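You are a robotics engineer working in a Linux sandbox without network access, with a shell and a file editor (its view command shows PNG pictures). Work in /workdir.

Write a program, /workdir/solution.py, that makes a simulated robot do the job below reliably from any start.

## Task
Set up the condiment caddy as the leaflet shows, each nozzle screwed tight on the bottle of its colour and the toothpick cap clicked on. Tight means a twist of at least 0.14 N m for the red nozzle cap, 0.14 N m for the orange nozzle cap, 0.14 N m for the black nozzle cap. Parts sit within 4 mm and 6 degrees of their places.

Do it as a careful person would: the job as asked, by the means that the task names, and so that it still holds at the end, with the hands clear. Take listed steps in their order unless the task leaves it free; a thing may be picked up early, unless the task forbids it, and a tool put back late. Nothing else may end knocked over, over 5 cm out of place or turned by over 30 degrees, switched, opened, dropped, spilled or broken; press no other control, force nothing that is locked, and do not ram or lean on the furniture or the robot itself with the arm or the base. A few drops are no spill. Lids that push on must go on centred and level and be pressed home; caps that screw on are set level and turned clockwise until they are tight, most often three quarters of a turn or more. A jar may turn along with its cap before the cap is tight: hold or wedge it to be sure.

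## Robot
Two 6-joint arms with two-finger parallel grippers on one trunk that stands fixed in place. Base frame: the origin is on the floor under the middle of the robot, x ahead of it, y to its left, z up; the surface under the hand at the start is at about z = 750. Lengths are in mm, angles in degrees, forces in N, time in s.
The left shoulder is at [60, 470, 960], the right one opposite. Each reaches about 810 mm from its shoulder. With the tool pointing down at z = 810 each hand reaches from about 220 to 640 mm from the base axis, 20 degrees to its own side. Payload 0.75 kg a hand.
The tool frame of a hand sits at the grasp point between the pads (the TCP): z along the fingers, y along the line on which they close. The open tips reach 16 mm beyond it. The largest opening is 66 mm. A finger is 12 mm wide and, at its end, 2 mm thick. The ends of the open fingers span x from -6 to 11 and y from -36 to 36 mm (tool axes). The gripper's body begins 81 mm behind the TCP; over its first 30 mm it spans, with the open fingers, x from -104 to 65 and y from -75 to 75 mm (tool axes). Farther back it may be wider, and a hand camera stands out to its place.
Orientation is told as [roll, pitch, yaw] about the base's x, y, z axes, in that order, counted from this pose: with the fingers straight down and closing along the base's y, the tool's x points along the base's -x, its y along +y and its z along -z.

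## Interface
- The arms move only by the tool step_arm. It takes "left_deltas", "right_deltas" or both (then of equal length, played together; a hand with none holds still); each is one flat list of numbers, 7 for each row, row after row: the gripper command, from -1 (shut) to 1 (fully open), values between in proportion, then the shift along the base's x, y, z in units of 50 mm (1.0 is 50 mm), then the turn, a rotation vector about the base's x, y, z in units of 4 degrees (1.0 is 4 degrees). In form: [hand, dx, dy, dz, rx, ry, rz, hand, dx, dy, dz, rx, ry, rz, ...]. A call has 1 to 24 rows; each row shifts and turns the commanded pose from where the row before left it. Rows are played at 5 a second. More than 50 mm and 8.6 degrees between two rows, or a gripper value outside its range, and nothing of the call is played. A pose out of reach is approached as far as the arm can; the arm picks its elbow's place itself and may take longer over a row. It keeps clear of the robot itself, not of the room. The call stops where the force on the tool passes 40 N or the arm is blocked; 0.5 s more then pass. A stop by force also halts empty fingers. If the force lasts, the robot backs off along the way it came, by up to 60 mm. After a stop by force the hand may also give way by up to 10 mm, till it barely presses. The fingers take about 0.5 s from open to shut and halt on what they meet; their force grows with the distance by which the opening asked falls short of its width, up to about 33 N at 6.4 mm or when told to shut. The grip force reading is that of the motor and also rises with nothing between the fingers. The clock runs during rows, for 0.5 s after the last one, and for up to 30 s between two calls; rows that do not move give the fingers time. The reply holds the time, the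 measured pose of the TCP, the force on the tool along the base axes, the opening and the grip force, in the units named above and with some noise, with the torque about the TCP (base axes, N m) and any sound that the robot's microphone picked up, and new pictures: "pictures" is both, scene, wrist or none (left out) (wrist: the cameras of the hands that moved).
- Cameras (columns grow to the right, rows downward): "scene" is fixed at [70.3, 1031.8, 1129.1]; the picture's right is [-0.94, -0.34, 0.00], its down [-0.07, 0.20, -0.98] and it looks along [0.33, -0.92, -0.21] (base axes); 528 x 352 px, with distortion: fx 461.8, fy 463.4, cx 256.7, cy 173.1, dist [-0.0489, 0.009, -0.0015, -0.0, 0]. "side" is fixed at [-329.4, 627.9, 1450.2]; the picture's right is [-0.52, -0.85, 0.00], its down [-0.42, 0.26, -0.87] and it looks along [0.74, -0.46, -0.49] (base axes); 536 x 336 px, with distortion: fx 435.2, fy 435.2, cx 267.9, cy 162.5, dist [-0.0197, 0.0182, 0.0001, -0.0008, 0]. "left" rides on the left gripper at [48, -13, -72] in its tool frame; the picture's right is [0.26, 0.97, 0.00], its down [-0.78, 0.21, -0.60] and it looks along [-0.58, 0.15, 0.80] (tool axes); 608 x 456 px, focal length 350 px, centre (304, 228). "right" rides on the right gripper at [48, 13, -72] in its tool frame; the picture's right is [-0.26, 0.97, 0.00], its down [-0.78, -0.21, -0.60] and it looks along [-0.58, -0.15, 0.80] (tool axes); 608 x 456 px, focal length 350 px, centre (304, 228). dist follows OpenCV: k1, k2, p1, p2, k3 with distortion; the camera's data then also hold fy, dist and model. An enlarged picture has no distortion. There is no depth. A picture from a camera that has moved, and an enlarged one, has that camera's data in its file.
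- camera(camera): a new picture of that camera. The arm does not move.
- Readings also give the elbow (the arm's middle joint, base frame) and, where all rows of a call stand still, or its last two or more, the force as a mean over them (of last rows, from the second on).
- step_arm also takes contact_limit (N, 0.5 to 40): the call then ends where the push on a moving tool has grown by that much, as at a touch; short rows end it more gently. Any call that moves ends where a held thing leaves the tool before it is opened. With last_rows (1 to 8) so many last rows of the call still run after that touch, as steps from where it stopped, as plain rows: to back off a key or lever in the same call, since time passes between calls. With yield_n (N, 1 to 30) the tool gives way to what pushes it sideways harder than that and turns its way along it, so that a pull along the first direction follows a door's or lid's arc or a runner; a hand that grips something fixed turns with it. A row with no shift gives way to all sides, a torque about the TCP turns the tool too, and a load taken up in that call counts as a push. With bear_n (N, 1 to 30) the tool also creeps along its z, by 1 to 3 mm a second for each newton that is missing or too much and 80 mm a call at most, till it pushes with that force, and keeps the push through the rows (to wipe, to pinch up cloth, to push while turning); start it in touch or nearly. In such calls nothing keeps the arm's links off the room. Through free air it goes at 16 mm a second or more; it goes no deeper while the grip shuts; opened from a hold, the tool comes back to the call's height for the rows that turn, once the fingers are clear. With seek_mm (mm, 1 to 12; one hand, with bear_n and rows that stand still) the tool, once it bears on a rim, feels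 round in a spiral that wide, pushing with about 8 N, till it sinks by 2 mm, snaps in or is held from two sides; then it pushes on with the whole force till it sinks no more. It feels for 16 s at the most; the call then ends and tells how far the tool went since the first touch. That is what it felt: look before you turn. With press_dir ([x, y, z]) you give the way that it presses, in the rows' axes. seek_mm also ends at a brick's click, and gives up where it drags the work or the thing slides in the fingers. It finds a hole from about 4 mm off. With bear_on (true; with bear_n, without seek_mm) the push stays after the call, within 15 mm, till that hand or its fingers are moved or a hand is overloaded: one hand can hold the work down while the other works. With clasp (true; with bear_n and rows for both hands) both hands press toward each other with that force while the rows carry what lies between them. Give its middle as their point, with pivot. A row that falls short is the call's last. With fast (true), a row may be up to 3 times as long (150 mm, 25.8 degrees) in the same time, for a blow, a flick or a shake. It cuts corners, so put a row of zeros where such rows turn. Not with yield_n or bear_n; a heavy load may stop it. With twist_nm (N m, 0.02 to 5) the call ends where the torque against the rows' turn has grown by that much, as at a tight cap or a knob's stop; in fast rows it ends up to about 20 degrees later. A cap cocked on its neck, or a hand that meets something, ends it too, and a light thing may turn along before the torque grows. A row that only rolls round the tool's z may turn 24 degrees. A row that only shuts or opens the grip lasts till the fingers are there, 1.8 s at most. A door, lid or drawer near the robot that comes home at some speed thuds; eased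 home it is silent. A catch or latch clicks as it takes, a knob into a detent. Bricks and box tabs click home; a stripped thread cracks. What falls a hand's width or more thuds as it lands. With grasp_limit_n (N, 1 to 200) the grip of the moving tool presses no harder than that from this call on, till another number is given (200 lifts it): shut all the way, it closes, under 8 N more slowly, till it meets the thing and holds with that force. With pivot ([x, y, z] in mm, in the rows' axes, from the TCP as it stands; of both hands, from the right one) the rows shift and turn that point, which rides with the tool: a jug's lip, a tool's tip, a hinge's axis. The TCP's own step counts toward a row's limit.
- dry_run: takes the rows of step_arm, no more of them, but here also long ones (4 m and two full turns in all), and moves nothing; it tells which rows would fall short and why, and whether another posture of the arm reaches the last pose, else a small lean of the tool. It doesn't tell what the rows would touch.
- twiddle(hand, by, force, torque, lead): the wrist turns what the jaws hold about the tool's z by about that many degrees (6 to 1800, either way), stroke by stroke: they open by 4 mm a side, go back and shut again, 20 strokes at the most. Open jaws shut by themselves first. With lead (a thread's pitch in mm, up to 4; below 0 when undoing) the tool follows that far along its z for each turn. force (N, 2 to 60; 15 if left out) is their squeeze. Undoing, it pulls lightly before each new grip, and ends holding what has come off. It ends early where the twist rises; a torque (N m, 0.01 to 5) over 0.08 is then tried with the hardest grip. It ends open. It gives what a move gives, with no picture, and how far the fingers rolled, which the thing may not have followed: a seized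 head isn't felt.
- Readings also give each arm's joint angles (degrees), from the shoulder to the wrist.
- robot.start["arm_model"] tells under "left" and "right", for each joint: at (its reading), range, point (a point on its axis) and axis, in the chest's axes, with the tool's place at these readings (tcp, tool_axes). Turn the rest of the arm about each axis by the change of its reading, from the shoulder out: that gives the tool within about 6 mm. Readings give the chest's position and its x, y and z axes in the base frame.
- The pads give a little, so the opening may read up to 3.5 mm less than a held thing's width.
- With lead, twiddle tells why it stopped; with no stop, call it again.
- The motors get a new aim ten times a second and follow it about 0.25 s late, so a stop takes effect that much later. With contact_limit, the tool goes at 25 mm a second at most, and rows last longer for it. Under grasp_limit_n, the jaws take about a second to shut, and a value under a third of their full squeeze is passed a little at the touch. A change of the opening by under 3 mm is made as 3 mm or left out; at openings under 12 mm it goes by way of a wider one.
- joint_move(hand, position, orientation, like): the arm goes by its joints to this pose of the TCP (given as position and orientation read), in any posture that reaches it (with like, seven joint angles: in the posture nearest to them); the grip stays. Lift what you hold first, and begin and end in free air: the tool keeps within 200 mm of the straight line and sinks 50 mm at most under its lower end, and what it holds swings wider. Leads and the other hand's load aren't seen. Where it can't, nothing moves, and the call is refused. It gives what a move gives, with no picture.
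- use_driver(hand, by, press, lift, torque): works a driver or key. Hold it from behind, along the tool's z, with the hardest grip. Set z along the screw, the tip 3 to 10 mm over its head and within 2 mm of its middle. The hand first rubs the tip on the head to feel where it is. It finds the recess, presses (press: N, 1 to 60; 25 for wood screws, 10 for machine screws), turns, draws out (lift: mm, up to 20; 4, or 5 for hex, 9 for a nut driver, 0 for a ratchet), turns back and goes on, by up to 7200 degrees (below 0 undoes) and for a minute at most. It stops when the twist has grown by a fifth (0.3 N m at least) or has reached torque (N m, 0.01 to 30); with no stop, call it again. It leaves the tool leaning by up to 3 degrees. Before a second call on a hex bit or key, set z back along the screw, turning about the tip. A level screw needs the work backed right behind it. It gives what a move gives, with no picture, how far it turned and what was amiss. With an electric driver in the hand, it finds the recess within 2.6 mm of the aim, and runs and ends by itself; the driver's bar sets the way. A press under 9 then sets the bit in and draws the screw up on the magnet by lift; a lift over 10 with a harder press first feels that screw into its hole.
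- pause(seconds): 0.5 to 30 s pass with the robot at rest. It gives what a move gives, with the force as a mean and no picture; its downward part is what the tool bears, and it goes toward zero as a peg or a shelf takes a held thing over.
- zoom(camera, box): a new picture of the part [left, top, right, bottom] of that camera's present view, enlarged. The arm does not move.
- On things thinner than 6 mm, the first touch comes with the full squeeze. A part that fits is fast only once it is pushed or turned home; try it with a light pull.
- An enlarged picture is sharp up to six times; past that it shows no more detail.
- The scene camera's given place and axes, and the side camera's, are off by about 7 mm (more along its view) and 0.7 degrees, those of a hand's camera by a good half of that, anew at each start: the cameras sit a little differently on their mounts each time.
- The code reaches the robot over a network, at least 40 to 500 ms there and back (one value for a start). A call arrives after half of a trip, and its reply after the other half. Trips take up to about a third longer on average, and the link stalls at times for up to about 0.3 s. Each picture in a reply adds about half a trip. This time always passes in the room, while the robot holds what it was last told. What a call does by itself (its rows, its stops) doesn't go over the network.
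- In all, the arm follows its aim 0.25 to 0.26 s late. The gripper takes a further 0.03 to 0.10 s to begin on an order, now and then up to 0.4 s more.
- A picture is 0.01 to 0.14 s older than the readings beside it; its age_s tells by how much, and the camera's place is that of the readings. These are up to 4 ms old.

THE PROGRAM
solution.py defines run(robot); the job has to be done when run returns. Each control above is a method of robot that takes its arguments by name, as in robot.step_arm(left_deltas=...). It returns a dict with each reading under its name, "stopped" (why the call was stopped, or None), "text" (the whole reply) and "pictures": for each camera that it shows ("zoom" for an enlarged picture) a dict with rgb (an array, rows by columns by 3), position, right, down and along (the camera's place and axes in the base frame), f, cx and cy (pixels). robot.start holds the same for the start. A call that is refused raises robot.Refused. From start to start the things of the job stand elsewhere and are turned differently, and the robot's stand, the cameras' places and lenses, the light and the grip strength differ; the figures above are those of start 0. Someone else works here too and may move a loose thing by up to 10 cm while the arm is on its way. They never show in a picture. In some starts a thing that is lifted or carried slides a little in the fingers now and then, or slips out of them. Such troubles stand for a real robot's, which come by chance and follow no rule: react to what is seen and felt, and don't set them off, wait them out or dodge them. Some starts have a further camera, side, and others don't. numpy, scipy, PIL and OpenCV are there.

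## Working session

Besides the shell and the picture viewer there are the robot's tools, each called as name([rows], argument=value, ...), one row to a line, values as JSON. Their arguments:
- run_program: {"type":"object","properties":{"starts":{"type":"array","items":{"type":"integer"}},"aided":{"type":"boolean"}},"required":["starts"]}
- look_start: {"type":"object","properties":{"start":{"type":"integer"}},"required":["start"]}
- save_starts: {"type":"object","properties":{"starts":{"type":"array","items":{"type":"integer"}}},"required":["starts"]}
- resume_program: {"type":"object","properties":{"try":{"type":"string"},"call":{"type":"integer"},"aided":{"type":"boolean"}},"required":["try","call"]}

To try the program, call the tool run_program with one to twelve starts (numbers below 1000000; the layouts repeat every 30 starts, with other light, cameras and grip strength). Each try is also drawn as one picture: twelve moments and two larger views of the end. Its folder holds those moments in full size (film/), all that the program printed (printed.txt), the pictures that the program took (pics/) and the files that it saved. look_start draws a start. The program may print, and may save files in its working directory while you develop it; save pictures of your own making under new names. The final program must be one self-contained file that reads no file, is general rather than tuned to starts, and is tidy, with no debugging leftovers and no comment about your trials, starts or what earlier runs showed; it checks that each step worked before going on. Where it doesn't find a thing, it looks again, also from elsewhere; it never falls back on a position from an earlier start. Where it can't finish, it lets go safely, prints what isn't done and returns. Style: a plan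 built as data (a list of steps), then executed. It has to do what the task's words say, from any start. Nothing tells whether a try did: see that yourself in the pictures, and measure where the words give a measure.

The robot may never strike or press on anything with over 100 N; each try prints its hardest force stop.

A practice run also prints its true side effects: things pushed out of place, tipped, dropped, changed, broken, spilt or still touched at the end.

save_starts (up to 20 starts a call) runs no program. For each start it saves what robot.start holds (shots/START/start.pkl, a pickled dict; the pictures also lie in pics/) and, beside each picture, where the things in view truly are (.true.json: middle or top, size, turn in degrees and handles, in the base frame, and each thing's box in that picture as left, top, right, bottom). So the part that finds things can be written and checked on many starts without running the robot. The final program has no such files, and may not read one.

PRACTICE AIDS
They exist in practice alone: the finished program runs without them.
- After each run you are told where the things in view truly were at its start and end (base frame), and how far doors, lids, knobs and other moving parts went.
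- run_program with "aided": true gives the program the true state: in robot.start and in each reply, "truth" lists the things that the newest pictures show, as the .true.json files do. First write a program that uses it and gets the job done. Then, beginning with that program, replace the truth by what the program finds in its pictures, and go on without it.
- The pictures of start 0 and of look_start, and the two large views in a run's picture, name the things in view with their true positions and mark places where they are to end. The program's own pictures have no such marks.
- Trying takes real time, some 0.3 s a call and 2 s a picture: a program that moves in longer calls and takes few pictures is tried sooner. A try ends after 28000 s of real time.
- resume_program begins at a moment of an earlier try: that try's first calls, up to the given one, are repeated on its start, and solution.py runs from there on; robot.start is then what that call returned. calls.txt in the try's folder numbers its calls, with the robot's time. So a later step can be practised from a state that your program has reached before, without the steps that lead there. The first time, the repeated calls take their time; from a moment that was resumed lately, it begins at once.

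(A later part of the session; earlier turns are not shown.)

run_program(starts=[53,54,55,56,57,58,33,41,38,47,50,39], aided=true)

```text
start 53: the program ran to its end; ended at 1118 s after 616 calls; force stops 0; side effects: none; picture: runs/036_start53/film.png
truly, at the start (base frame, mm): condiment caddy middle [399.0, -113.0, 767.0], turned -87.0 degrees; handle board middle [561.0, 131.0, 813.0], turned -55.0 degrees; table number middle [520.0, 102.0, 793.0], turned -55.0 degrees; chilli sauce bottle middle [599.0, -49.0, 810.0], turned 158.0 degrees; tomato sauce bottle middle [397.0, 269.0, 810.0], turned -90.0 degrees; soy sauce bottle middle [337.0, 118.0, 810.0], turned 136.0 degrees; relish pot middle [450.0, -404.0, 776.0], turned 133.0 degrees; pot lid middle [608.0, -217.0, 763.0], turned -10.0 degrees; chopstick cup middle [554.0, -446.0, 795.0], turned -18.0 degrees; chopstick bundle middle [255.0, -203.0, 763.0], turned 168.0 degrees; toothpick jar middle [464.0, -487.0, 781.0], turned -39.0 degrees; tissue box middle [352.0, -467.0, 781.0], turned 67.0 degrees; red nozzle cap middle [291.0, 239.0, 762.0], turned -4.0 degrees; orange nozzle cap middle [540.0, 284.0, 762.0], turned -89.0 degrees; black nozzle cap middle [237.0, -53.0, 762.0], turned 157.0 degrees; toothpick jar cap middle [291.0, -375.0, 757.0], turned -178.0 degrees
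truly, at the end (base frame, mm): condiment caddy middle [399.0, -113.0, 767.0], turned -87.0 degrees; handle board middle [399.0, -114.0, 813.0], turned -87.0 degrees; table number middle [399.0, -115.0, 889.0], turned -87.0 degrees; chilli sauce bottle middle [350.0, -17.0, 818.0], turned -88.0 degrees; tomato sauce bottle middle [353.0, -82.0, 818.0], turned -178.0 degrees; soy sauce bottle middle [357.0, -149.0, 818.0], turned -177.0 degrees; relish pot middle [438.0, -18.0, 784.0], turned 166.0 degrees; pot lid middle [438.0, -19.0, 817.0], turned 8.0 degrees; chopstick cup middle [442.0, -94.0, 803.0], turned 31.0 degrees; chopstick bundle middle [442.0, -94.0, 862.0], turned -57.0 degrees; toothpick jar middle [359.0, -215.0, 789.0], turned -6.0 degrees; tissue box middle [449.0, -188.0, 789.0], turned 93.0 degrees; red nozzle cap middle [350.0, -17.0, 888.0], turned -138.0 degrees; orange nozzle cap middle [353.0, -82.0, 888.0], turned 15.0 degrees; black nozzle cap middle [357.0, -149.0, 888.0], turned 145.0 degrees; toothpick jar cap middle [359.0, -215.0, 819.0], turned -129.0 degrees
616 calls 1118 s sim 1942 s real 171 s cpu

start 54: the program ran to its end; ended at 1183 s after 599 calls; force stops 0; side effects: none; picture: runs/036_start54/film.png
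truly, at the start (base frame, mm): condiment caddy middle [502.0, -17.0, 767.0], turned -86.0 degrees; handle board middle [697.0, 153.0, 813.0], turned -68.0 degrees; table number middle [650.0, 134.0, 793.0], turned -68.0 degrees; chilli sauce bottle middle [455.0, 369.0, 810.0], turned 67.0 degrees; tomato sauce bottle middle [309.0, 134.0, 810.0], turned -97.0 degrees; soy sauce bottle middle [429.0, 266.0, 810.0], turned 124.0 degrees; relish pot middle [565.0, -272.0, 776.0], turned 17.0 degrees; pot lid middle [465.0, -211.0, 763.0], turned -171.0 degrees; chopstick cup middle [385.0, -399.0, 795.0], turned -158.0 degrees; chopstick bundle middle [338.0, -23.0, 763.0], turned -158.0 degrees; toothpick jar middle [267.0, -343.0, 781.0], turned 151.0 degrees; tissue box middle [337.0, -191.0, 781.0], turned 66.0 degrees; red nozzle cap middle [332.0, 400.0, 762.0], turned 127.0 degrees; orange nozzle cap middle [270.0, 384.0, 762.0], turned -101.0 degrees; black nozzle cap middle [359.0, 248.0, 762.0], turned 66.0 degrees; toothpick jar cap middle [467.0, -399.0, 757.0], turned 161.0 degrees
truly, at the end (base frame, mm): condiment caddy middle [502.0, -17.0, 767.0], turned -86.0 degrees; handle board middle [502.0, -16.0, 813.0], turned -86.0 degrees; table number middle [502.0, -17.0, 889.0], turned -86.0 degrees; chilli sauce bottle middle [452.0, 80.0, 818.0], turned 4.0 degrees; tomato sauce bottle middle [456.0, 14.0, 818.0], turned -178.0 degrees; soy sauce bottle middle [461.0, -53.0, 818.0], turned -86.0 degrees; relish pot middle [540.0, 78.0, 784.0], turned 111.0 degrees; pot lid middle [541.0, 79.0, 817.0], turned 88.0 degrees; chopstick cup middle [544.0, 3.0, 803.0], turned -48.0 degrees; chopstick bundle middle [543.0, 3.0, 862.0], turned -11.0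 degrees; toothpick jar middle [465.0, -119.0, 789.0], turned 155.0 degrees; tissue box middle [552.0, -92.0, 789.0], turned -86.0 degrees; red nozzle cap middle [452.0, 80.0, 888.0], turned 8.0 degrees; orange nozzle cap middle [456.0, 14.0, 888.0], turned 32.0 degrees; black nozzle cap middle [461.0, -53.0, 888.0], turned -29.0 degrees; toothpick jar cap middle [465.0, -119.0, 819.0], turned -149.0 degrees
599 calls 1183 s sim 1926 s real 114 s cpu

start 55: the program ran to its end; ended at 1034 s after 556 calls; force stops 0; side effects: none; picture: runs/036_start55/film.png
truly, at the start (base frame, mm): condiment caddy middle [444.0, -93.0, 767.0], turned -89.0 degrees; handle board middle [587.0, 207.0, 813.0], turned -90.0 degrees; table number middle [537.0, 207.0, 793.0], turned -90.0 degrees; chilli sauce bottle middle [270.0, 293.0, 810.0], turned 151.0 degrees; tomato sauce bottle middle [647.0, 82.0, 810.0], turned 70.0 degrees; soy sauce bottle middle [445.0, 226.0, 810.0], turned -168.0 degrees; relish pot middle [656.0, -107.0, 776.0], turned 137.0 degrees; pot lid middle [545.0, -329.0, 763.0], turned -165.0 degrees; chopstick cup middle [374.0, -278.0, 795.0], turned 26.0 degrees; chopstick bundle middle [304.0, -35.0, 763.0], turned -175.0 degrees; toothpick jar middle [435.0, -451.0, 781.0], turned -73.0 degrees; tissue box middle [316.0, -409.0, 781.0], turned 175.0 degrees; red nozzle cap middle [481.0, 357.0, 762.0], turned 14.0 degrees; orange nozzle cap middle [428.0, 148.0, 762.0], turned 137.0 degrees; black nozzle cap middle [366.0, 139.0, 762.0], turned -78.0 degrees; toothpick jar cap middle [289.0, -278.0, 757.0], turned -5.0 degrees
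truly, at the end (base frame, mm): condiment caddy middle [444.0, -93.0, 767.0], turned -89.0 degrees; handle board middle [444.0, -93.0, 813.0], turned -89.0 degrees; table number middle [444.0, -93.0, 889.0], turned -90.0 degrees; chilli sauce bottle middle [397.0, 6.0, 818.0], turned 89.0 degrees; tomato sauce bottle middle [399.0, -61.0, 818.0], turned 0.0 degrees; soy sauce bottle middle [400.0, -126.0, 818.0], turned 0.0 degrees; relish pot middle [487.0, -1.0, 784.0], turned 122.0 degrees; pot lid middle [487.0, 0.0, 817.0], turned -135.0 degrees; chopstick cup middle [487.0, -77.0, 803.0], turned 42.0 degrees; chopstick bundle middle [487.0, -76.0, 862.0], turned 0.0 degrees; toothpick jar middle [399.0, -193.0, 789.0], turned -28.0 degrees; tissue box middle [488.0, -172.0, 789.0], turned -89.0 degrees; red nozzle cap middle [397.0, 6.0, 888.0], turned -125.0 degrees; orange nozzle cap middle [399.0, -61.0, 888.0], turned 1.0 degrees; black nozzle cap middle [400.0, -126.0, 888.0], turned -14.0 degrees; toothpick jar cap middle [399.0, -193.0, 819.0], turned 10.0 degrees
556 calls 1034 s sim 1735 s real 143 s cpu

start 56: the program ran to its end; ended at 1224 s after 616 calls; force stops 0; side effects: none; picture: runs/036_start56/film.png
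truly, at the start (base frame, mm): condiment caddy middle [476.0, -74.0, 767.0], turned -89.0 degrees; handle board middle [606.0, 232.0, 813.0], turned -103.0 degrees; table number middle [557.0, 243.0, 793.0], turned -103.0 degrees; chilli sauce bottle middle [436.0, 188.0, 810.0], turned 177.0 degrees; tomato sauce bottle middle [371.0, 349.0, 810.0], turned -123.0 degrees; soy sauce bottle middle [464.0, 121.0, 810.0], turned -78.0 degrees; relish pot middle [553.0, -427.0, 776.0], turned -134.0 degrees; pot lid middle [511.0, -266.0, 763.0], turned 6.0 degrees; chopstick cup middle [595.0, -330.0, 795.0], turned -4.0 degrees; chopstick bundle middle [318.0, -10.0, 763.0], turned -157.0 degrees; toothpick jar middle [416.0, -252.0, 781.0], turned -82.0 degrees; tissue box middle [340.0, -342.0, 781.0], turned -114.0 degrees; red nozzle cap middle [335.0, 217.0, 762.0], turned 102.0 degrees; orange nozzle cap middle [287.0, 202.0, 762.0], turned 1.0 degrees; black nozzle cap middle [325.0, 124.0, 762.0], turned -72.0 degrees; toothpick jar cap middle [321.0, -248.0, 757.0], turned 116.0 degrees
truly, at the end (base frame, mm): condiment caddy middle [476.0, -74.0, 767.0], turned -89.0 degrees; handle board middle [476.0, -73.0, 813.0], turned -89.0 degrees; table number middle [476.0, -74.0, 889.0], turned -89.0 degrees; chilli sauce bottle middle [428.0, 24.0, 818.0], turned 91.0 degrees; tomato sauce bottle middle [430.0, -43.0, 818.0], turned 1.0 degrees; soy sauce bottle middle [432.0, -108.0, 818.0], turned -178.0 degrees; relish pot middle [517.0, 19.0, 784.0], turned -135.0 degrees; pot lid middle [516.0, 19.0, 817.0], turned -40.0 degrees; chopstick cup middle [518.0, -56.0, 803.0], turned 25.0 degrees; chopstick bundle middle [519.0, -55.0, 862.0], turned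 -164.0 degrees; toothpick jar middle [433.0, -174.0, 789.0], turned -67.0 degrees; tissue box middle [520.0, -150.0, 789.0], turned -89.0 degrees; red nozzle cap middle [428.0, 24.0, 888.0], turned -120.0 degrees; orange nozzle cap middle [430.0, -43.0, 888.0], turned -2.0 degrees; black nozzle cap middle [432.0, -108.0, 888.0], turned 87.0 degrees; toothpick jar cap middle [433.0, -174.0, 819.0], turned 132.0 degrees
Trouble: the lid is not where it should be.
616 calls 1224 s sim 1997 s real 145 s cpu

start 57: the program ran to its end; ended at 1318 s after 622 calls; force stops 0; side effects: none; picture: runs/036_start57/film.png
truly, at the start (base frame, mm): condiment caddy middle [429.0, -59.0, 767.0], turned 94.0 degrees; handle board middle [548.0, 289.0, 813.0], turned -63.0 degrees; table number middle [504.0, 266.0, 793.0], turned -63.0 degrees; chilli sauce bottle middle [366.0, 139.0, 810.0], turned -122.0 degrees; tomato sauce bottle middle [452.0, 132.0, 810.0], turned -22.0 degrees; soy sauce bottle middle [370.0, 252.0, 810.0], turned 176.0 degrees; relish pot middle [508.0, -296.0, 776.0], turned -84.0 degrees; pot lid middle [381.0, -266.0, 763.0], turned -12.0 degrees; chopstick cup middle [529.0, -395.0, 795.0], turned 126.0 degrees; chopstick bundle middle [266.0, -91.0, 763.0], turned -173.0 degrees; toothpick jar middle [372.0, -385.0, 781.0], turned 4.0 degrees; tissue box middle [294.0, -335.0, 781.0], turned -57.0 degrees; red nozzle cap middle [354.0, 337.0, 762.0], turned -94.0 degrees; orange nozzle cap middle [255.0, 283.0, 762.0], turned 28.0 degrees; black nozzle cap middle [568.0, 161.0, 762.0], turned -5.0 degrees; toothpick jar cap middle [241.0, 70.0, 757.0], turned 52.0 degrees
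truly, at the end (base frame, mm): condiment caddy middle [429.0, -59.0, 767.0], turned 94.0 degrees; handle board middle [429.0, -59.0, 813.0], turned -86.0 degrees; table number middle [430.0, -59.0, 889.0], turned -86.0 degrees; chilli sauce bottle middle [480.0, -156.0, 818.0], turned -176.0 degrees; tomato sauce bottle middle [475.0, -91.0, 818.0], turned 3.0 degrees; soy sauce bottle middle [470.0, -24.0, 818.0], turned -88.0 degrees; relish pot middle [393.0, -154.0, 784.0], turned -48.0 degrees; pot lid middle [394.0, -154.0, 817.0], turned 7.0 degrees; chopstick cup middle [388.0, -78.0, 803.0], turned 158.0 degrees; chopstick bundle middle [389.0, -78.0, 862.0], turned 44.0 degrees; toothpick jar middle [466.0, 43.0, 789.0], turned 128.0 degrees; tissue box middle [381.0, 16.0, 789.0], turned 94.0 degrees; red nozzle cap middle [480.0, -156.0, 888.0], turned 139.0 degrees; orange nozzle cap middle [475.0, -91.0, 888.0], turned -27.0 degrees; black nozzle cap middle [470.0, -24.0, 888.0], turned -88.0 degrees; toothpick jar cap middle [466.0, 43.0, 819.0], turned 146.0 degrees
Trouble: the pot is not where it should be.
622 calls 1317 s sim 2082 s real 149 s cpu

start 58: the program ran to its end; ended at 1165 s after 618 calls; force stops 0; side effects: none; picture: runs/036_start58/film.png
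truly, at the start (base frame, mm): condiment caddy middle [408.0, -134.0, 767.0], turned -77.0 degrees; handle board middle [489.0, 199.0, 813.0], turned -95.0 degrees; table number middle [440.0, 203.0, 793.0], turned -95.0 degrees; chilli sauce bottle middle [267.0, 74.0, 810.0], turned 112.0 degrees; tomato sauce bottle middle [571.0, 139.0, 810.0], turned -112.0 degrees; soy sauce bottle middle [399.0, 311.0, 810.0], turned -14.0 degrees; relish pot middle [497.0, -349.0, 776.0], turned 121.0 degrees; pot lid middle [258.0, -352.0, 763.0], turned -139.0 degrees; chopstick cup middle [402.0, -516.0, 795.0], turned -73.0 degrees; chopstick bundle middle [234.0, -93.0, 763.0], turned 177.0 degrees; toothpick jar middle [262.0, -256.0, 781.0], turned 79.0 degrees; tissue box middle [269.0, -485.0, 781.0], turned -23.0 degrees; red nozzle cap middle [346.0, 85.0, 762.0], turned 97.0 degrees; orange nozzle cap middle [326.0, 174.0, 762.0], turned 29.0 degrees; black nozzle cap middle [411.0, 101.0, 762.0], turned 96.0 degrees; toothpick jar cap middle [477.0, -462.0, 757.0], turned -163.0 degrees
truly, at the end (base frame, mm): condiment caddy middle [408.0, -134.0, 767.0], turned -77.0 degrees; handle board middle [408.0, -133.0, 813.0], turned -77.0 degrees; table number middle [409.0, -133.0, 889.0], turned 103.0 degrees; chilli sauce bottle middle [344.0, -47.0, 818.0], turned 103.0 degrees; tomato sauce bottle middle [358.0, -111.0, 818.0], turned -168.0 degrees; soy sauce bottle middle [372.0, -175.0, 818.0], turned 11.0 degrees; relish pot middle [431.0, -36.0, 784.0], turned 163.0 degrees; pot lid middle [430.0, -35.0, 817.0], turned 127.0 degrees; chopstick cup middle [447.0, -109.0, 803.0], turned -105.0 degrees; chopstick bundle middle [448.0, -110.0, 862.0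], turned -165.0 degrees; toothpick jar middle [387.0, -241.0, 789.0], turned 76.0 degrees; tissue box middle [470.0, -201.0, 789.0], turned 103.0 degrees; red nozzle cap middle [344.0, -47.0, 888.0], turned -121.0 degrees; orange nozzle cap middle [358.0, -111.0, 888.0], turned -62.0 degrees; black nozzle cap middle [372.0, -175.0, 888.0], turned 93.0 degrees; toothpick jar cap middle [387.0, -241.0, 819.0], turned -97.0 degrees
Trouble: the cup is not where it should be.
618 calls 1165 s sim 1978 s real 199 s cpu

start 33: the program ran to its end; ended at 1286 s after 649 calls; force stops 0; side effects: cd handle is still touched; picture: runs/036_start33/film.png
truly, at the start (base frame, mm): condiment caddy middle [525.0, -104.0, 767.0], turned 98.0 degrees; handle board middle [677.0, 192.0, 813.0], turned -122.0 degrees; table number middle [635.0, 219.0, 793.0], turned -122.0 degrees; chilli sauce bottle middle [441.0, 143.0, 810.0], turned 65.0 degrees; tomato sauce bottle middle [321.0, 210.0, 810.0], turned -90.0 degrees; soy sauce bottle middle [509.0, 351.0, 810.0], turned 92.0 degrees; relish pot middle [588.0, -314.0, 776.0], turned 32.0 degrees; pot lid middle [364.0, -348.0, 763.0], turned -167.0 degrees; chopstick cup middle [463.0, -298.0, 795.0], turned 133.0 degrees; chopstick bundle middle [368.0, -153.0, 763.0], turned 178.0 degrees; toothpick jar middle [296.0, -231.0, 781.0], turned -31.0 degrees; tissue box middle [451.0, -456.0, 781.0], turned -150.0 degrees; red nozzle cap middle [396.0, 209.0, 762.0], turned -55.0 degrees; orange nozzle cap middle [387.0, -12.0, 762.0], turned 9.0 degrees; black nozzle cap middle [526.0, 140.0, 762.0], turned 139.0 degrees; toothpick jar cap middle [482.0, -372.0, 757.0], turned 152.0 degrees
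truly, at the end (base frame, mm): condiment caddy middle [524.0, -102.0, 767.0], turned 99.0 degrees; handle board middle [658.0, 193.0, 848.0], turned -141.0 degrees; table number middle [625.0, 234.0, 793.0], turned -141.0 degrees; chilli sauce bottle middle [582.0, -194.0, 818.0], turned 97.0 degrees; tomato sauce bottle middle [572.0, -127.0, 818.0], turned -83.0 degrees; soy sauce bottle middle [562.0, -63.0, 818.0], turned 98.0 degrees; relish pot middle [496.0, -200.0, 784.0], turned -31.0 degrees; pot lid middle [495.0, -201.0, 817.0], turned -157.0 degrees; chopstick cup middle [482.0, -126.0, 803.0], turned 158.0 degrees; chopstick bundle middle [368.0, -153.0, 763.0], turned 178.0 degrees; toothpick jar middle [552.0, 2.0, 789.0], turned 47.0 degrees; tissue box middle [469.0, -30.0, 789.0], turned 99.0 degrees; red nozzle cap middle [582.0, -194.0, 888.0], turned 166.0 degrees; orange nozzle cap middle [572.0, -127.0, 888.0], turned 173.0 degrees; black nozzle cap middle [562.0, -63.0, 888.0], turned -99.0 degrees; toothpick jar cap middle [552.0, 2.0, 819.0], turned -52.0 degrees
Trouble: the pot is not where it should be.
Trouble: the red bottle is not where it should be.
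Trouble: the left arm finds no clear way.
Trouble: the left arm finds no clear way.
Trouble: the left arm finds no clear way.
Trouble: the left arm finds no clear way.
Trouble: the left arm finds no clear way.
                                  ^^^^^^^^^^^^^^^^^^^^^^^^^^^^^^^
RuntimeError: dev abort

649 calls 1286 s sim 2071 s real 171 s cpu

start 41: the program ran to its end; ended at 1259 s after 715 calls; force stops 0; side effects: none; picture: runs/036_start41/film.png
truly, at the start (base frame, mm): condiment caddy middle [504.0, -15.0, 767.0], turned 89.0 degrees; handle board middle [551.0, 251.0, 813.0], turned -102.0 degrees; table number middle [502.0, 261.0, 793.0], turned -102.0 degrees; chilli sauce bottle middle [639.0, 137.0, 810.0], turned -164.0 degrees; tomato sauce bottle middle [385.0, 216.0, 810.0], turned -27.0 degrees; soy sauce bottle middle [344.0, 87.0, 810.0], turned 135.0 degrees; relish pot middle [349.0, -35.0, 776.0], turned -64.0 degrees; pot lid middle [557.0, -339.0, 763.0], turned -49.0 degrees; chopstick cup middle [364.0, -271.0, 795.0], turned 45.0 degrees; chopstick bundle middle [251.0, -9.0, 763.0], turned 168.0 degrees; toothpick jar middle [237.0, -399.0, 781.0], turned -43.0 degrees; tissue box middle [346.0, -188.0, 781.0], turned 157.0 degrees; red nozzle cap middle [349.0, 307.0, 762.0], turned 110.0 degrees; orange nozzle cap middle [304.0, 220.0, 762.0], turned 99.0 degrees; black nozzle cap middle [424.0, 360.0, 762.0], turned 53.0 degrees; toothpick jar cap middle [460.0, -239.0, 757.0], turned -11.0 degrees
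truly, at the end (base frame, mm): condiment caddy middle [503.0, -16.0, 767.0], turned 88.0 degrees; handle board middle [503.0, -16.0, 813.0], turned -92.0 degrees; table number middle [503.0, -17.0, 889.0], turned 88.0 degrees; chilli sauce bottle middle [544.0, -116.0, 818.0], turned -3.0 degrees; tomato sauce bottle middle [545.0, -50.0, 818.0], turned -5.0 degrees; soy sauce bottle middle [548.0, 17.0, 818.0], turned 88.0 degrees; relish pot middle [458.0, -107.0, 784.0], turned -80.0 degrees; pot lid middle [459.0, -107.0, 817.0], turned -19.0 degrees; chopstick cup middle [458.0, -30.0, 803.0], turned 57.0 degrees; chopstick bundle middle [458.0, -31.0, 862.0], turned 87.0 degrees; toothpick jar middle [551.0, 81.0, 789.0], turned 15.0 degrees; tissue box middle [463.0, 65.0, 789.0], turned -92.0 degrees; red nozzle cap middle [544.0, -116.0, 888.0], turned -125.0 degrees; orange nozzle cap middle [545.0, -50.0, 888.0], turned -51.0 degrees; black nozzle cap middle [548.0, 17.0, 888.0], turned -17.0 degrees; toothpick jar cap middle [551.0, 81.0, 819.0], turned 31.0 degrees
715 calls 1258 s sim 2002 s real 127 s cpu

start 38: the program ran to its end; ended at 1194 s after 588 calls; force stops 0; side effects: none; picture: runs/036_start38/film.png
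truly, at the start (base frame, mm): condiment caddy middle [429.0, -99.0, 767.0], turned -93.0 degrees; handle board middle [515.0, 234.0, 813.0], turned -112.0 degrees; table number middle [469.0, 252.0, 793.0], turned -112.0 degrees; chilli sauce bottle middle [650.0, 124.0, 810.0], turned 47.0 degrees; tomato sauce bottle middle [334.0, 249.0, 810.0], turned -59.0 degrees; soy sauce bottle middle [250.0, 221.0, 810.0], turned -96.0 degrees; relish pot middle [455.0, -349.0, 776.0], turned -101.0 degrees; pot lid middle [351.0, -328.0, 763.0], turned -5.0 degrees; chopstick cup middle [259.0, -306.0, 795.0], turned -31.0 degrees; chopstick bundle middle [275.0, -126.0, 763.0], turned -173.0 degrees; toothpick jar middle [231.0, -436.0, 781.0], turned -46.0 degrees; tissue box middle [559.0, -446.0, 781.0], turned -101.0 degrees; red nozzle cap middle [326.0, 323.0, 762.0], turned -93.0 degrees; orange nozzle cap middle [364.0, 172.0, 762.0], turned 169.0 degrees; black nozzle cap middle [479.0, 92.0, 762.0], turned -169.0 degrees; toothpick jar cap middle [560.0, -228.0, 757.0], turned -133.0 degrees
truly, at the end (base frame, mm): condiment caddy middle [429.0, -99.0, 767.0], turned -93.0 degrees; handle board middle [429.0, -99.0, 813.0], turned 87.0 degrees; table number middle [429.0, -100.0, 889.0], turned 87.0 degrees; chilli sauce bottle middle [389.0, 2.0, 818.0], turned -3.0 degrees; tomato sauce bottle middle [386.0, -64.0, 818.0], turned 88.0 degrees; soy sauce bottle middle [384.0, -129.0, 818.0], turned 87.0 degrees; relish pot middle [478.0, -10.0, 784.0], turned -118.0 degrees; pot lid middle [479.0, -10.0, 817.0], turned -53.0 degrees; chopstick cup middle [475.0, -85.0, 803.0], turned -34.0 degrees; chopstick bundle middle [476.0, -86.0, 862.0],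 turned -148.0 degrees; toothpick jar middle [380.0, -197.0, 789.0], turned -19.0 degrees; tissue box middle [470.0, -181.0, 789.0], turned -93.0 degrees; red nozzle cap middle [389.0, 2.0, 888.0], turned 8.0 degrees; orange nozzle cap middle [386.0, -64.0, 888.0], turned -57.0 degrees; black nozzle cap middle [384.0, -129.0, 888.0], turned -142.0 degrees; toothpick jar cap middle [380.0, -197.0, 819.0], turned -107.0 degrees
588 calls 1194 s sim 1934 s real 123 s cpu

start 47: the program ran to its end; ended at 1033 s after 600 calls; force stops 0; side effects: none; picture: runs/036_start47/film.png
truly, at the start (base frame, mm): condiment caddy middle [487.0, -179.0, 767.0], turned -111.0 degrees; handle board middle [608.0, 199.0, 813.0], turned -80.0 degrees; table number middle [559.0, 190.0, 793.0], turned -80.0 degrees; chilli sauce bottle middle [435.0, 196.0, 810.0], turned 157.0 degrees; tomato sauce bottle middle [362.0, 216.0, 810.0], turned 99.0 degrees; soy sauce bottle middle [461.0, 54.0, 810.0], turned 20.0 degrees; relish pot middle [437.0, -395.0, 776.0], turned 115.0 degrees; pot lid middle [422.0, -512.0, 763.0], turned -96.0 degrees; chopstick cup middle [532.0, -433.0, 795.0], turned -10.0 degrees; chopstick bundle middle [299.0, -149.0, 763.0], turned -174.0 degrees; toothpick jar middle [514.0, -493.0, 781.0], turned 174.0 degrees; tissue box middle [346.0, -435.0, 781.0], turned -33.0 degrees; red nozzle cap middle [283.0, 20.0, 762.0], turned -24.0 degrees; orange nozzle cap middle [312.0, 311.0, 762.0], turned 135.0 degrees; black nozzle cap middle [446.0, 302.0, 762.0], turned 73.0 degrees; toothpick jar cap middle [321.0, -309.0, 757.0], turned 53.0 degrees
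truly, at the end (base frame, mm): condiment caddy middle [487.0, -179.0, 767.0], turned -111.0 degrees; handle board middle [488.0, -178.0, 813.0], turned -111.0 degrees; table number middle [488.0, -179.0, 889.0], turned -111.0 degrees; chilli sauce bottle middle [480.0, -71.0, 818.0], turned -113.0 degrees; tomato sauce bottle middle [459.0, -132.0, 818.0], turned 68.0 degrees; soy sauce bottle middle [436.0, -194.0, 818.0], turned 69.0 degrees; relish pot middle [561.0, -109.0, 784.0], turned -161.0 degrees; pot lid middle [561.0, -108.0, 817.0], turned 3.0 degrees; chopstick cup middle [534.0, -180.0, 803.0], turned 27.0 degrees; chopstick bundle middle [534.0, -181.0, 862.0], turned -169.0 degrees; toothpick jar middle [412.0, -255.0, 789.0], turned -145.0 degrees; tissue box middle [501.0, -266.0, 789.0], turned 69.0 degrees; red nozzle cap middle [480.0, -71.0, 888.0], turned -20.0 degrees; orange nozzle cap middle [459.0, -132.0, 888.0], turned -52.0 degrees; black nozzle cap middle [436.0, -194.0, 888.0], turned -49.0 degrees; toothpick jar cap middle [412.0, -255.0, 819.0], turned 64.0 degrees
600 calls 1033 s sim 1636 s real 108 s cpu

start 50: the program ran to its end; ended at 1275 s after 626 calls; force stops 0; side effects: none; picture: runs/036_start50/film.png
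truly, at the start (base frame, mm): condiment caddy middle [513.0, -90.0, 767.0], turned -80.0 degrees; handle board middle [678.0, 187.0, 813.0], turned -56.0 degrees; table number middle [637.0, 159.0, 793.0], turned -56.0 degrees; chilli sauce bottle middle [373.0, 351.0, 810.0], turned -106.0 degrees; tomato sauce bottle middle [660.0, 39.0, 810.0], turned 108.0 degrees; soy sauce bottle middle [425.0, 158.0, 810.0], turned 166.0 degrees; relish pot middle [648.0, -295.0, 776.0], turned -91.0 degrees; pot lid middle [489.0, -366.0, 763.0], turned 163.0 degrees; chopstick cup middle [619.0, -388.0, 795.0], turned 24.0 degrees; chopstick bundle middle [358.0, -172.0, 763.0], turned 173.0 degrees; toothpick jar middle [544.0, -278.0, 781.0], turned -105.0 degrees; tissue box middle [382.0, -330.0, 781.0], turned -2.0 degrees; red nozzle cap middle [532.0, 216.0, 762.0], turned -4.0 degrees; orange nozzle cap middle [487.0, 329.0, 762.0], turned 141.0 degrees; black nozzle cap middle [346.0, 206.0, 762.0], turned 57.0 degrees; toothpick jar cap middle [370.0, -406.0, 757.0], turned -28.0 degrees
truly, at the end (base frame, mm): condiment caddy middle [513.0, -91.0, 767.0], turned -81.0 degrees; handle board middle [514.0, -92.0, 813.0], turned -81.0 degrees; table number middle [514.0, -92.0, 889.0], turned -80.0 degrees; chilli sauce bottle middle [453.0, 0.0, 818.0], turned 9.0 degrees; tomato sauce bottle middle [464.0, -65.0, 818.0], turned 97.0 degrees; soy sauce bottle middle [475.0, -130.0, 818.0], turned -172.0 degrees; relish pot middle [541.0, 8.0, 784.0], turned -36.0 degrees; pot lid middle [542.0, 9.0, 817.0], turned 143.0 degrees; chopstick cup middle [553.0, -67.0, 803.0], turned 50.0 degrees; chopstick bundle middle [551.0, -69.0, 862.0], turned 130.0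 degrees; toothpick jar middle [485.0, -196.0, 789.0], turned -80.0 degrees; tissue box middle [569.0, -160.0, 789.0], turned -80.0 degrees; red nozzle cap middle [453.0, 0.0, 888.0], turned -93.0 degrees; orange nozzle cap middle [464.0, -65.0, 888.0], turned -23.0 degrees; black nozzle cap middle [475.0, -130.0, 888.0], turned -52.0 degrees; toothpick jar cap middle [485.0, -196.0, 819.0], turned 27.0 degrees
626 calls 1275 s sim 2088 s real 152 s cpu

start 39: the program ran to its end; ended at 1400 s after 773 calls; force stops 0; side effects: none; picture: runs/036_start39/film.png
truly, at the start (base frame, mm): condiment caddy middle [538.0, -39.0, 767.0], turned 83.0 degrees; handle board middle [635.0, 273.0, 813.0], turned -102.0 degrees; table number middle [586.0, 283.0, 793.0], turned -102.0 degrees; chilli sauce bottle middle [340.0, 395.0, 810.0], turned 99.0 degrees; tomato sauce bottle middle [398.0, 308.0, 810.0], turned -36.0 degrees; soy sauce bottle middle [396.0, 3.0, 810.0], turned -154.0 degrees; relish pot middle [524.0, -252.0, 776.0], turned -76.0 degrees; pot lid middle [582.0, -346.0, 763.0], turned -97.0 degrees; chopstick cup middle [332.0, -175.0, 795.0], turned 94.0 degrees; chopstick bundle middle [315.0, 26.0, 763.0], turned -178.0 degrees; toothpick jar middle [612.0, -250.0, 781.0], turned 105.0 degrees; tissue box middle [452.0, -326.0, 781.0], turned -162.0 degrees; red nozzle cap middle [376.0, 124.0, 762.0], turned 144.0 degrees; orange nozzle cap middle [341.0, 200.0, 772.0], turned -104.0 degrees; black nozzle cap middle [487.0, 154.0, 762.0], turned -15.0 degrees; toothpick jar cap middle [360.0, -273.0, 757.0], turned 2.0 degrees
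truly, at the end (base frame, mm): condiment caddy middle [537.0, -39.0, 767.0], turned 83.0 degrees; handle board middle [538.0, -40.0, 813.0], turned -97.0 degrees; table number middle [538.0, -40.0, 889.0], turned 83.0 degrees; chilli sauce bottle middle [568.0, -144.0, 818.0], turned 84.0 degrees; tomato sauce bottle middle [576.0, -76.0, 818.0], turned -97.0 degrees; soy sauce bottle middle [584.0, -12.0, 818.0], turned 172.0 degrees; relish pot middle [482.0, -127.0, 784.0], turned -67.0 degrees; pot lid middle [482.0, -128.0, 817.0], turned -74.0 degrees; chopstick cup middle [493.0, -50.0, 803.0], turned 101.0 degrees; chopstick bundle middle [494.0, -50.0, 862.0], turned 68.0 degrees; toothpick jar middle [594.0, 54.0, 789.0], turned 173.0 degrees; tissue box middle [505.0, 45.0, 789.0], turned 83.0 degrees; red nozzle cap middle [568.0, -144.0, 888.0], turned -80.0 degrees; orange nozzle cap middle [576.0, -76.0, 888.0], turned 71.0 degrees; black nozzle cap middle [584.0, -12.0, 888.0], turned -69.0 degrees; toothpick jar cap middle [594.0, 54.0, 819.0], turned 116.0 degrees
773 calls 1400 s sim 2301 s real 158 s cpu
```

```bash
cd /workdir && wc -l src/*.py && tail -60 runs/036_start33/log.txt | cut -c1-260
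```

```text
    37 src/00_head.py
    79 src/10_geometry.py
   110 src/20_shapes.py
   215 src/25_parts.py
   190 src/30_arm.py
   223 src/40_edges.py
   221 src/45_find.py
   309 src/50_motion.py
   146 src/60_calibrate.py
   227 src/65_search.py
   483 src/70_plan.py
   414 src/80_skills.py
   121 src/85_fasten.py
   163 src/90_job.py
  2938 total
 619  1215     !!  ['heard: snap']
 619  1215   play 25 miss [-3.6  2.6 -1.4] F [12.9, -12.4, 10.4] M [0.11, 0.07, -0.01] op 36.5
 619  1215  pressed True miss [-3.6  2.6 -1.4] F [12.9, -12.4, 10.4] M [0.11, 0.07, -0.01] op 36.5
 619  1215  let go miss [-3.6  2.6 -1.4] F [12.9, -12.4, 10.4] M [0.11, 0.07, -0.01] op 36.5
 621  1218    MOVED jar [550.0, 4.0, 791.0] 7 -> [552.0, 2.0, 789.0] 0
 623  1220   v184 jar 0.71/9 d [-1.1 -0.4  0. ] [-0.  0.  0.] err [-0.1  1.2  0. ]
 623  1220   v184 jar cap 0.87/53 d [-1.1 -0.6 -1.2] [ 0.6 -0.3  0. ] err [-0.1  1.  -1.2]
 623  1220  CHECK jar cap True [ 1.2 -1.   0. ] true off seat [ 0.  0. -1.] tilt 0.0 yaw -99.0
 623  1220  CHECKPOINT 
 623  1220  SLIDE rack [675. 199.] [652. 202.]
 625  1224   v185 rack 0.32/153 d [-2.9  3.7  0. ] [-0.  -0.   0.5] err None
 627  1226   v186 rack 0.44/153 d [ 0.4 -1.7  0.1] [ 0.  -0.  -1.4] err None
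 628  1229   settled [-0.7 -0.4  0.6]
 630  1233     MOVED handle [678.0, 192.0, 813.0] 0 -> [658.0, 192.0, 814.0] 1
 630  1233     MOVED card [635.0, 219.0, 793.0] 0 -> [627.0, 231.0, 795.0] 1
 630  1233   let go miss [ 0.5 -0.9  1.3] F [-10.4, 1.3, 1.8] M [0.06, -0.11, 0.05] op 40.6
 634  1237   v187 rack 0.40/155 d [-0.1  0.2  0.3] [-0.  -0.  -0.1] err None
 634  1237  SLID rack [653. 202.] home 39
 634  1237  PLAN handle 5.7 L tilt 60 z101 x45 w12 op 32 at [655. 199. 758.] lean 0 seat L tilt 60 z101 x45 w12 op 15 at [526. -98. 758.] lean 0 0s
 637  1244  v188 handle 0.60/155 0.40/168 0.50/148 d [ 0.3  1.6 -0.2] [0.5 0.1 0.4] err [-0.1  0.6 -0.2]
 639  1248  v189 handle 0.62/202 0.45/210 0.51/182 d [-0.3  0.1 -0.2] [-0.1 -0.1  0. ] err [-0.4  0.7 -0.2]
 642  1254  settled [-1.5 -0.8  0.3]
 643  1256  shut handle miss [ 0.2 -1.3  0.5] F [-8.7, 8.7, 2.4] M [0.05, -0.15, -0.19] op 11.5
 645  1258  v190 held handle True 0.73/167 False d [-0.  -1.2 -0. ] [ 0.2  0.8 -0.4] err [-0.8  0.7 -0. ] op 11.5
 645  1258  ONWARD handle seat L tilt 60 z101 x45 w12 op 15 at [526. -98. 758.] lean 0 2.7 0s
 645  1258   RECOVER the left arm finds no clear way False
 646  1264  ONWARD handle seat L tilt 60 z101 x45 w12 op 15 at [526. -98. 758.] lean 0 2.7 0s
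 646  1264   RECOVER the left arm finds no clear way False
 647  1271  ONWARD handle seat L tilt 60 z101 x45 w12 op 15 at [526. -98. 758.] lean 0 2.7 0s
 647  1271   RECOVER the left arm finds no clear way False
 648  1279  ONWARD handle seat L tilt 60 z101 x45 w12 op 15 at [526. -98. 758.] lean 0 2.7 0s
 648  1279   RECOVER the left arm finds no clear way False
 649  1286  ONWARD handle seat L tilt 60 z101 x45 w12 op 15 at [526. -98. 758.] lean 0 2.7 0s
 649  1286  Traceback (most recent call last):
  File "/workdir/dev/wrap.py", line 126, in g
    try: f(robot)
         ~^^^^^^^
  File "solution.py", line 4, in run
    def run(robot): watch_search();whole(robot,limit=7)
                                   ~~~~~^^^^^^^^^^^^^^^
  File "/workdir/dev/full.py", line 33, in whole
    sol.run(Spy(robot))
    ~~~~~~~^^^^^^^^^^^^
  File "/workdir/dev/sol.py", line 2928, in run
    carry_out(rig, things)
    ~~~~~~~~~^^^^^^^^^^^^^
  File "/workdir/dev/sol.py", line 2893, in carry_out
    persist(rig, lambda: advance(rig, thing), lambda: done(thing))
    ~~~~~~~^^^^^^^^^^^^^^^^^^^^^^^^^^^^^^^^^^^^^^^^^^^^^^^^^^^^^^^
  File "/workdir/dev/sol.py", line 2858, in persist
    recover(rig, trouble, bumped)
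    ~~~~~~~^^^^^^^^^^^^^^^^^^^^^^
  File "/workdir/dev/wrap.py", line 31, in g
    if before: before(*a,**k)
               ~~~~~~^^^^^^^^
  File "/workdir/dev/full.py", line 25, in troubled
    if S.troubles>=limit or S.t>3000: raise RuntimeError('dev abort')
                                      ^^^^^^^^^^^^^^^^^^^^^^^^^^^^^^^
RuntimeError: dev abort
```

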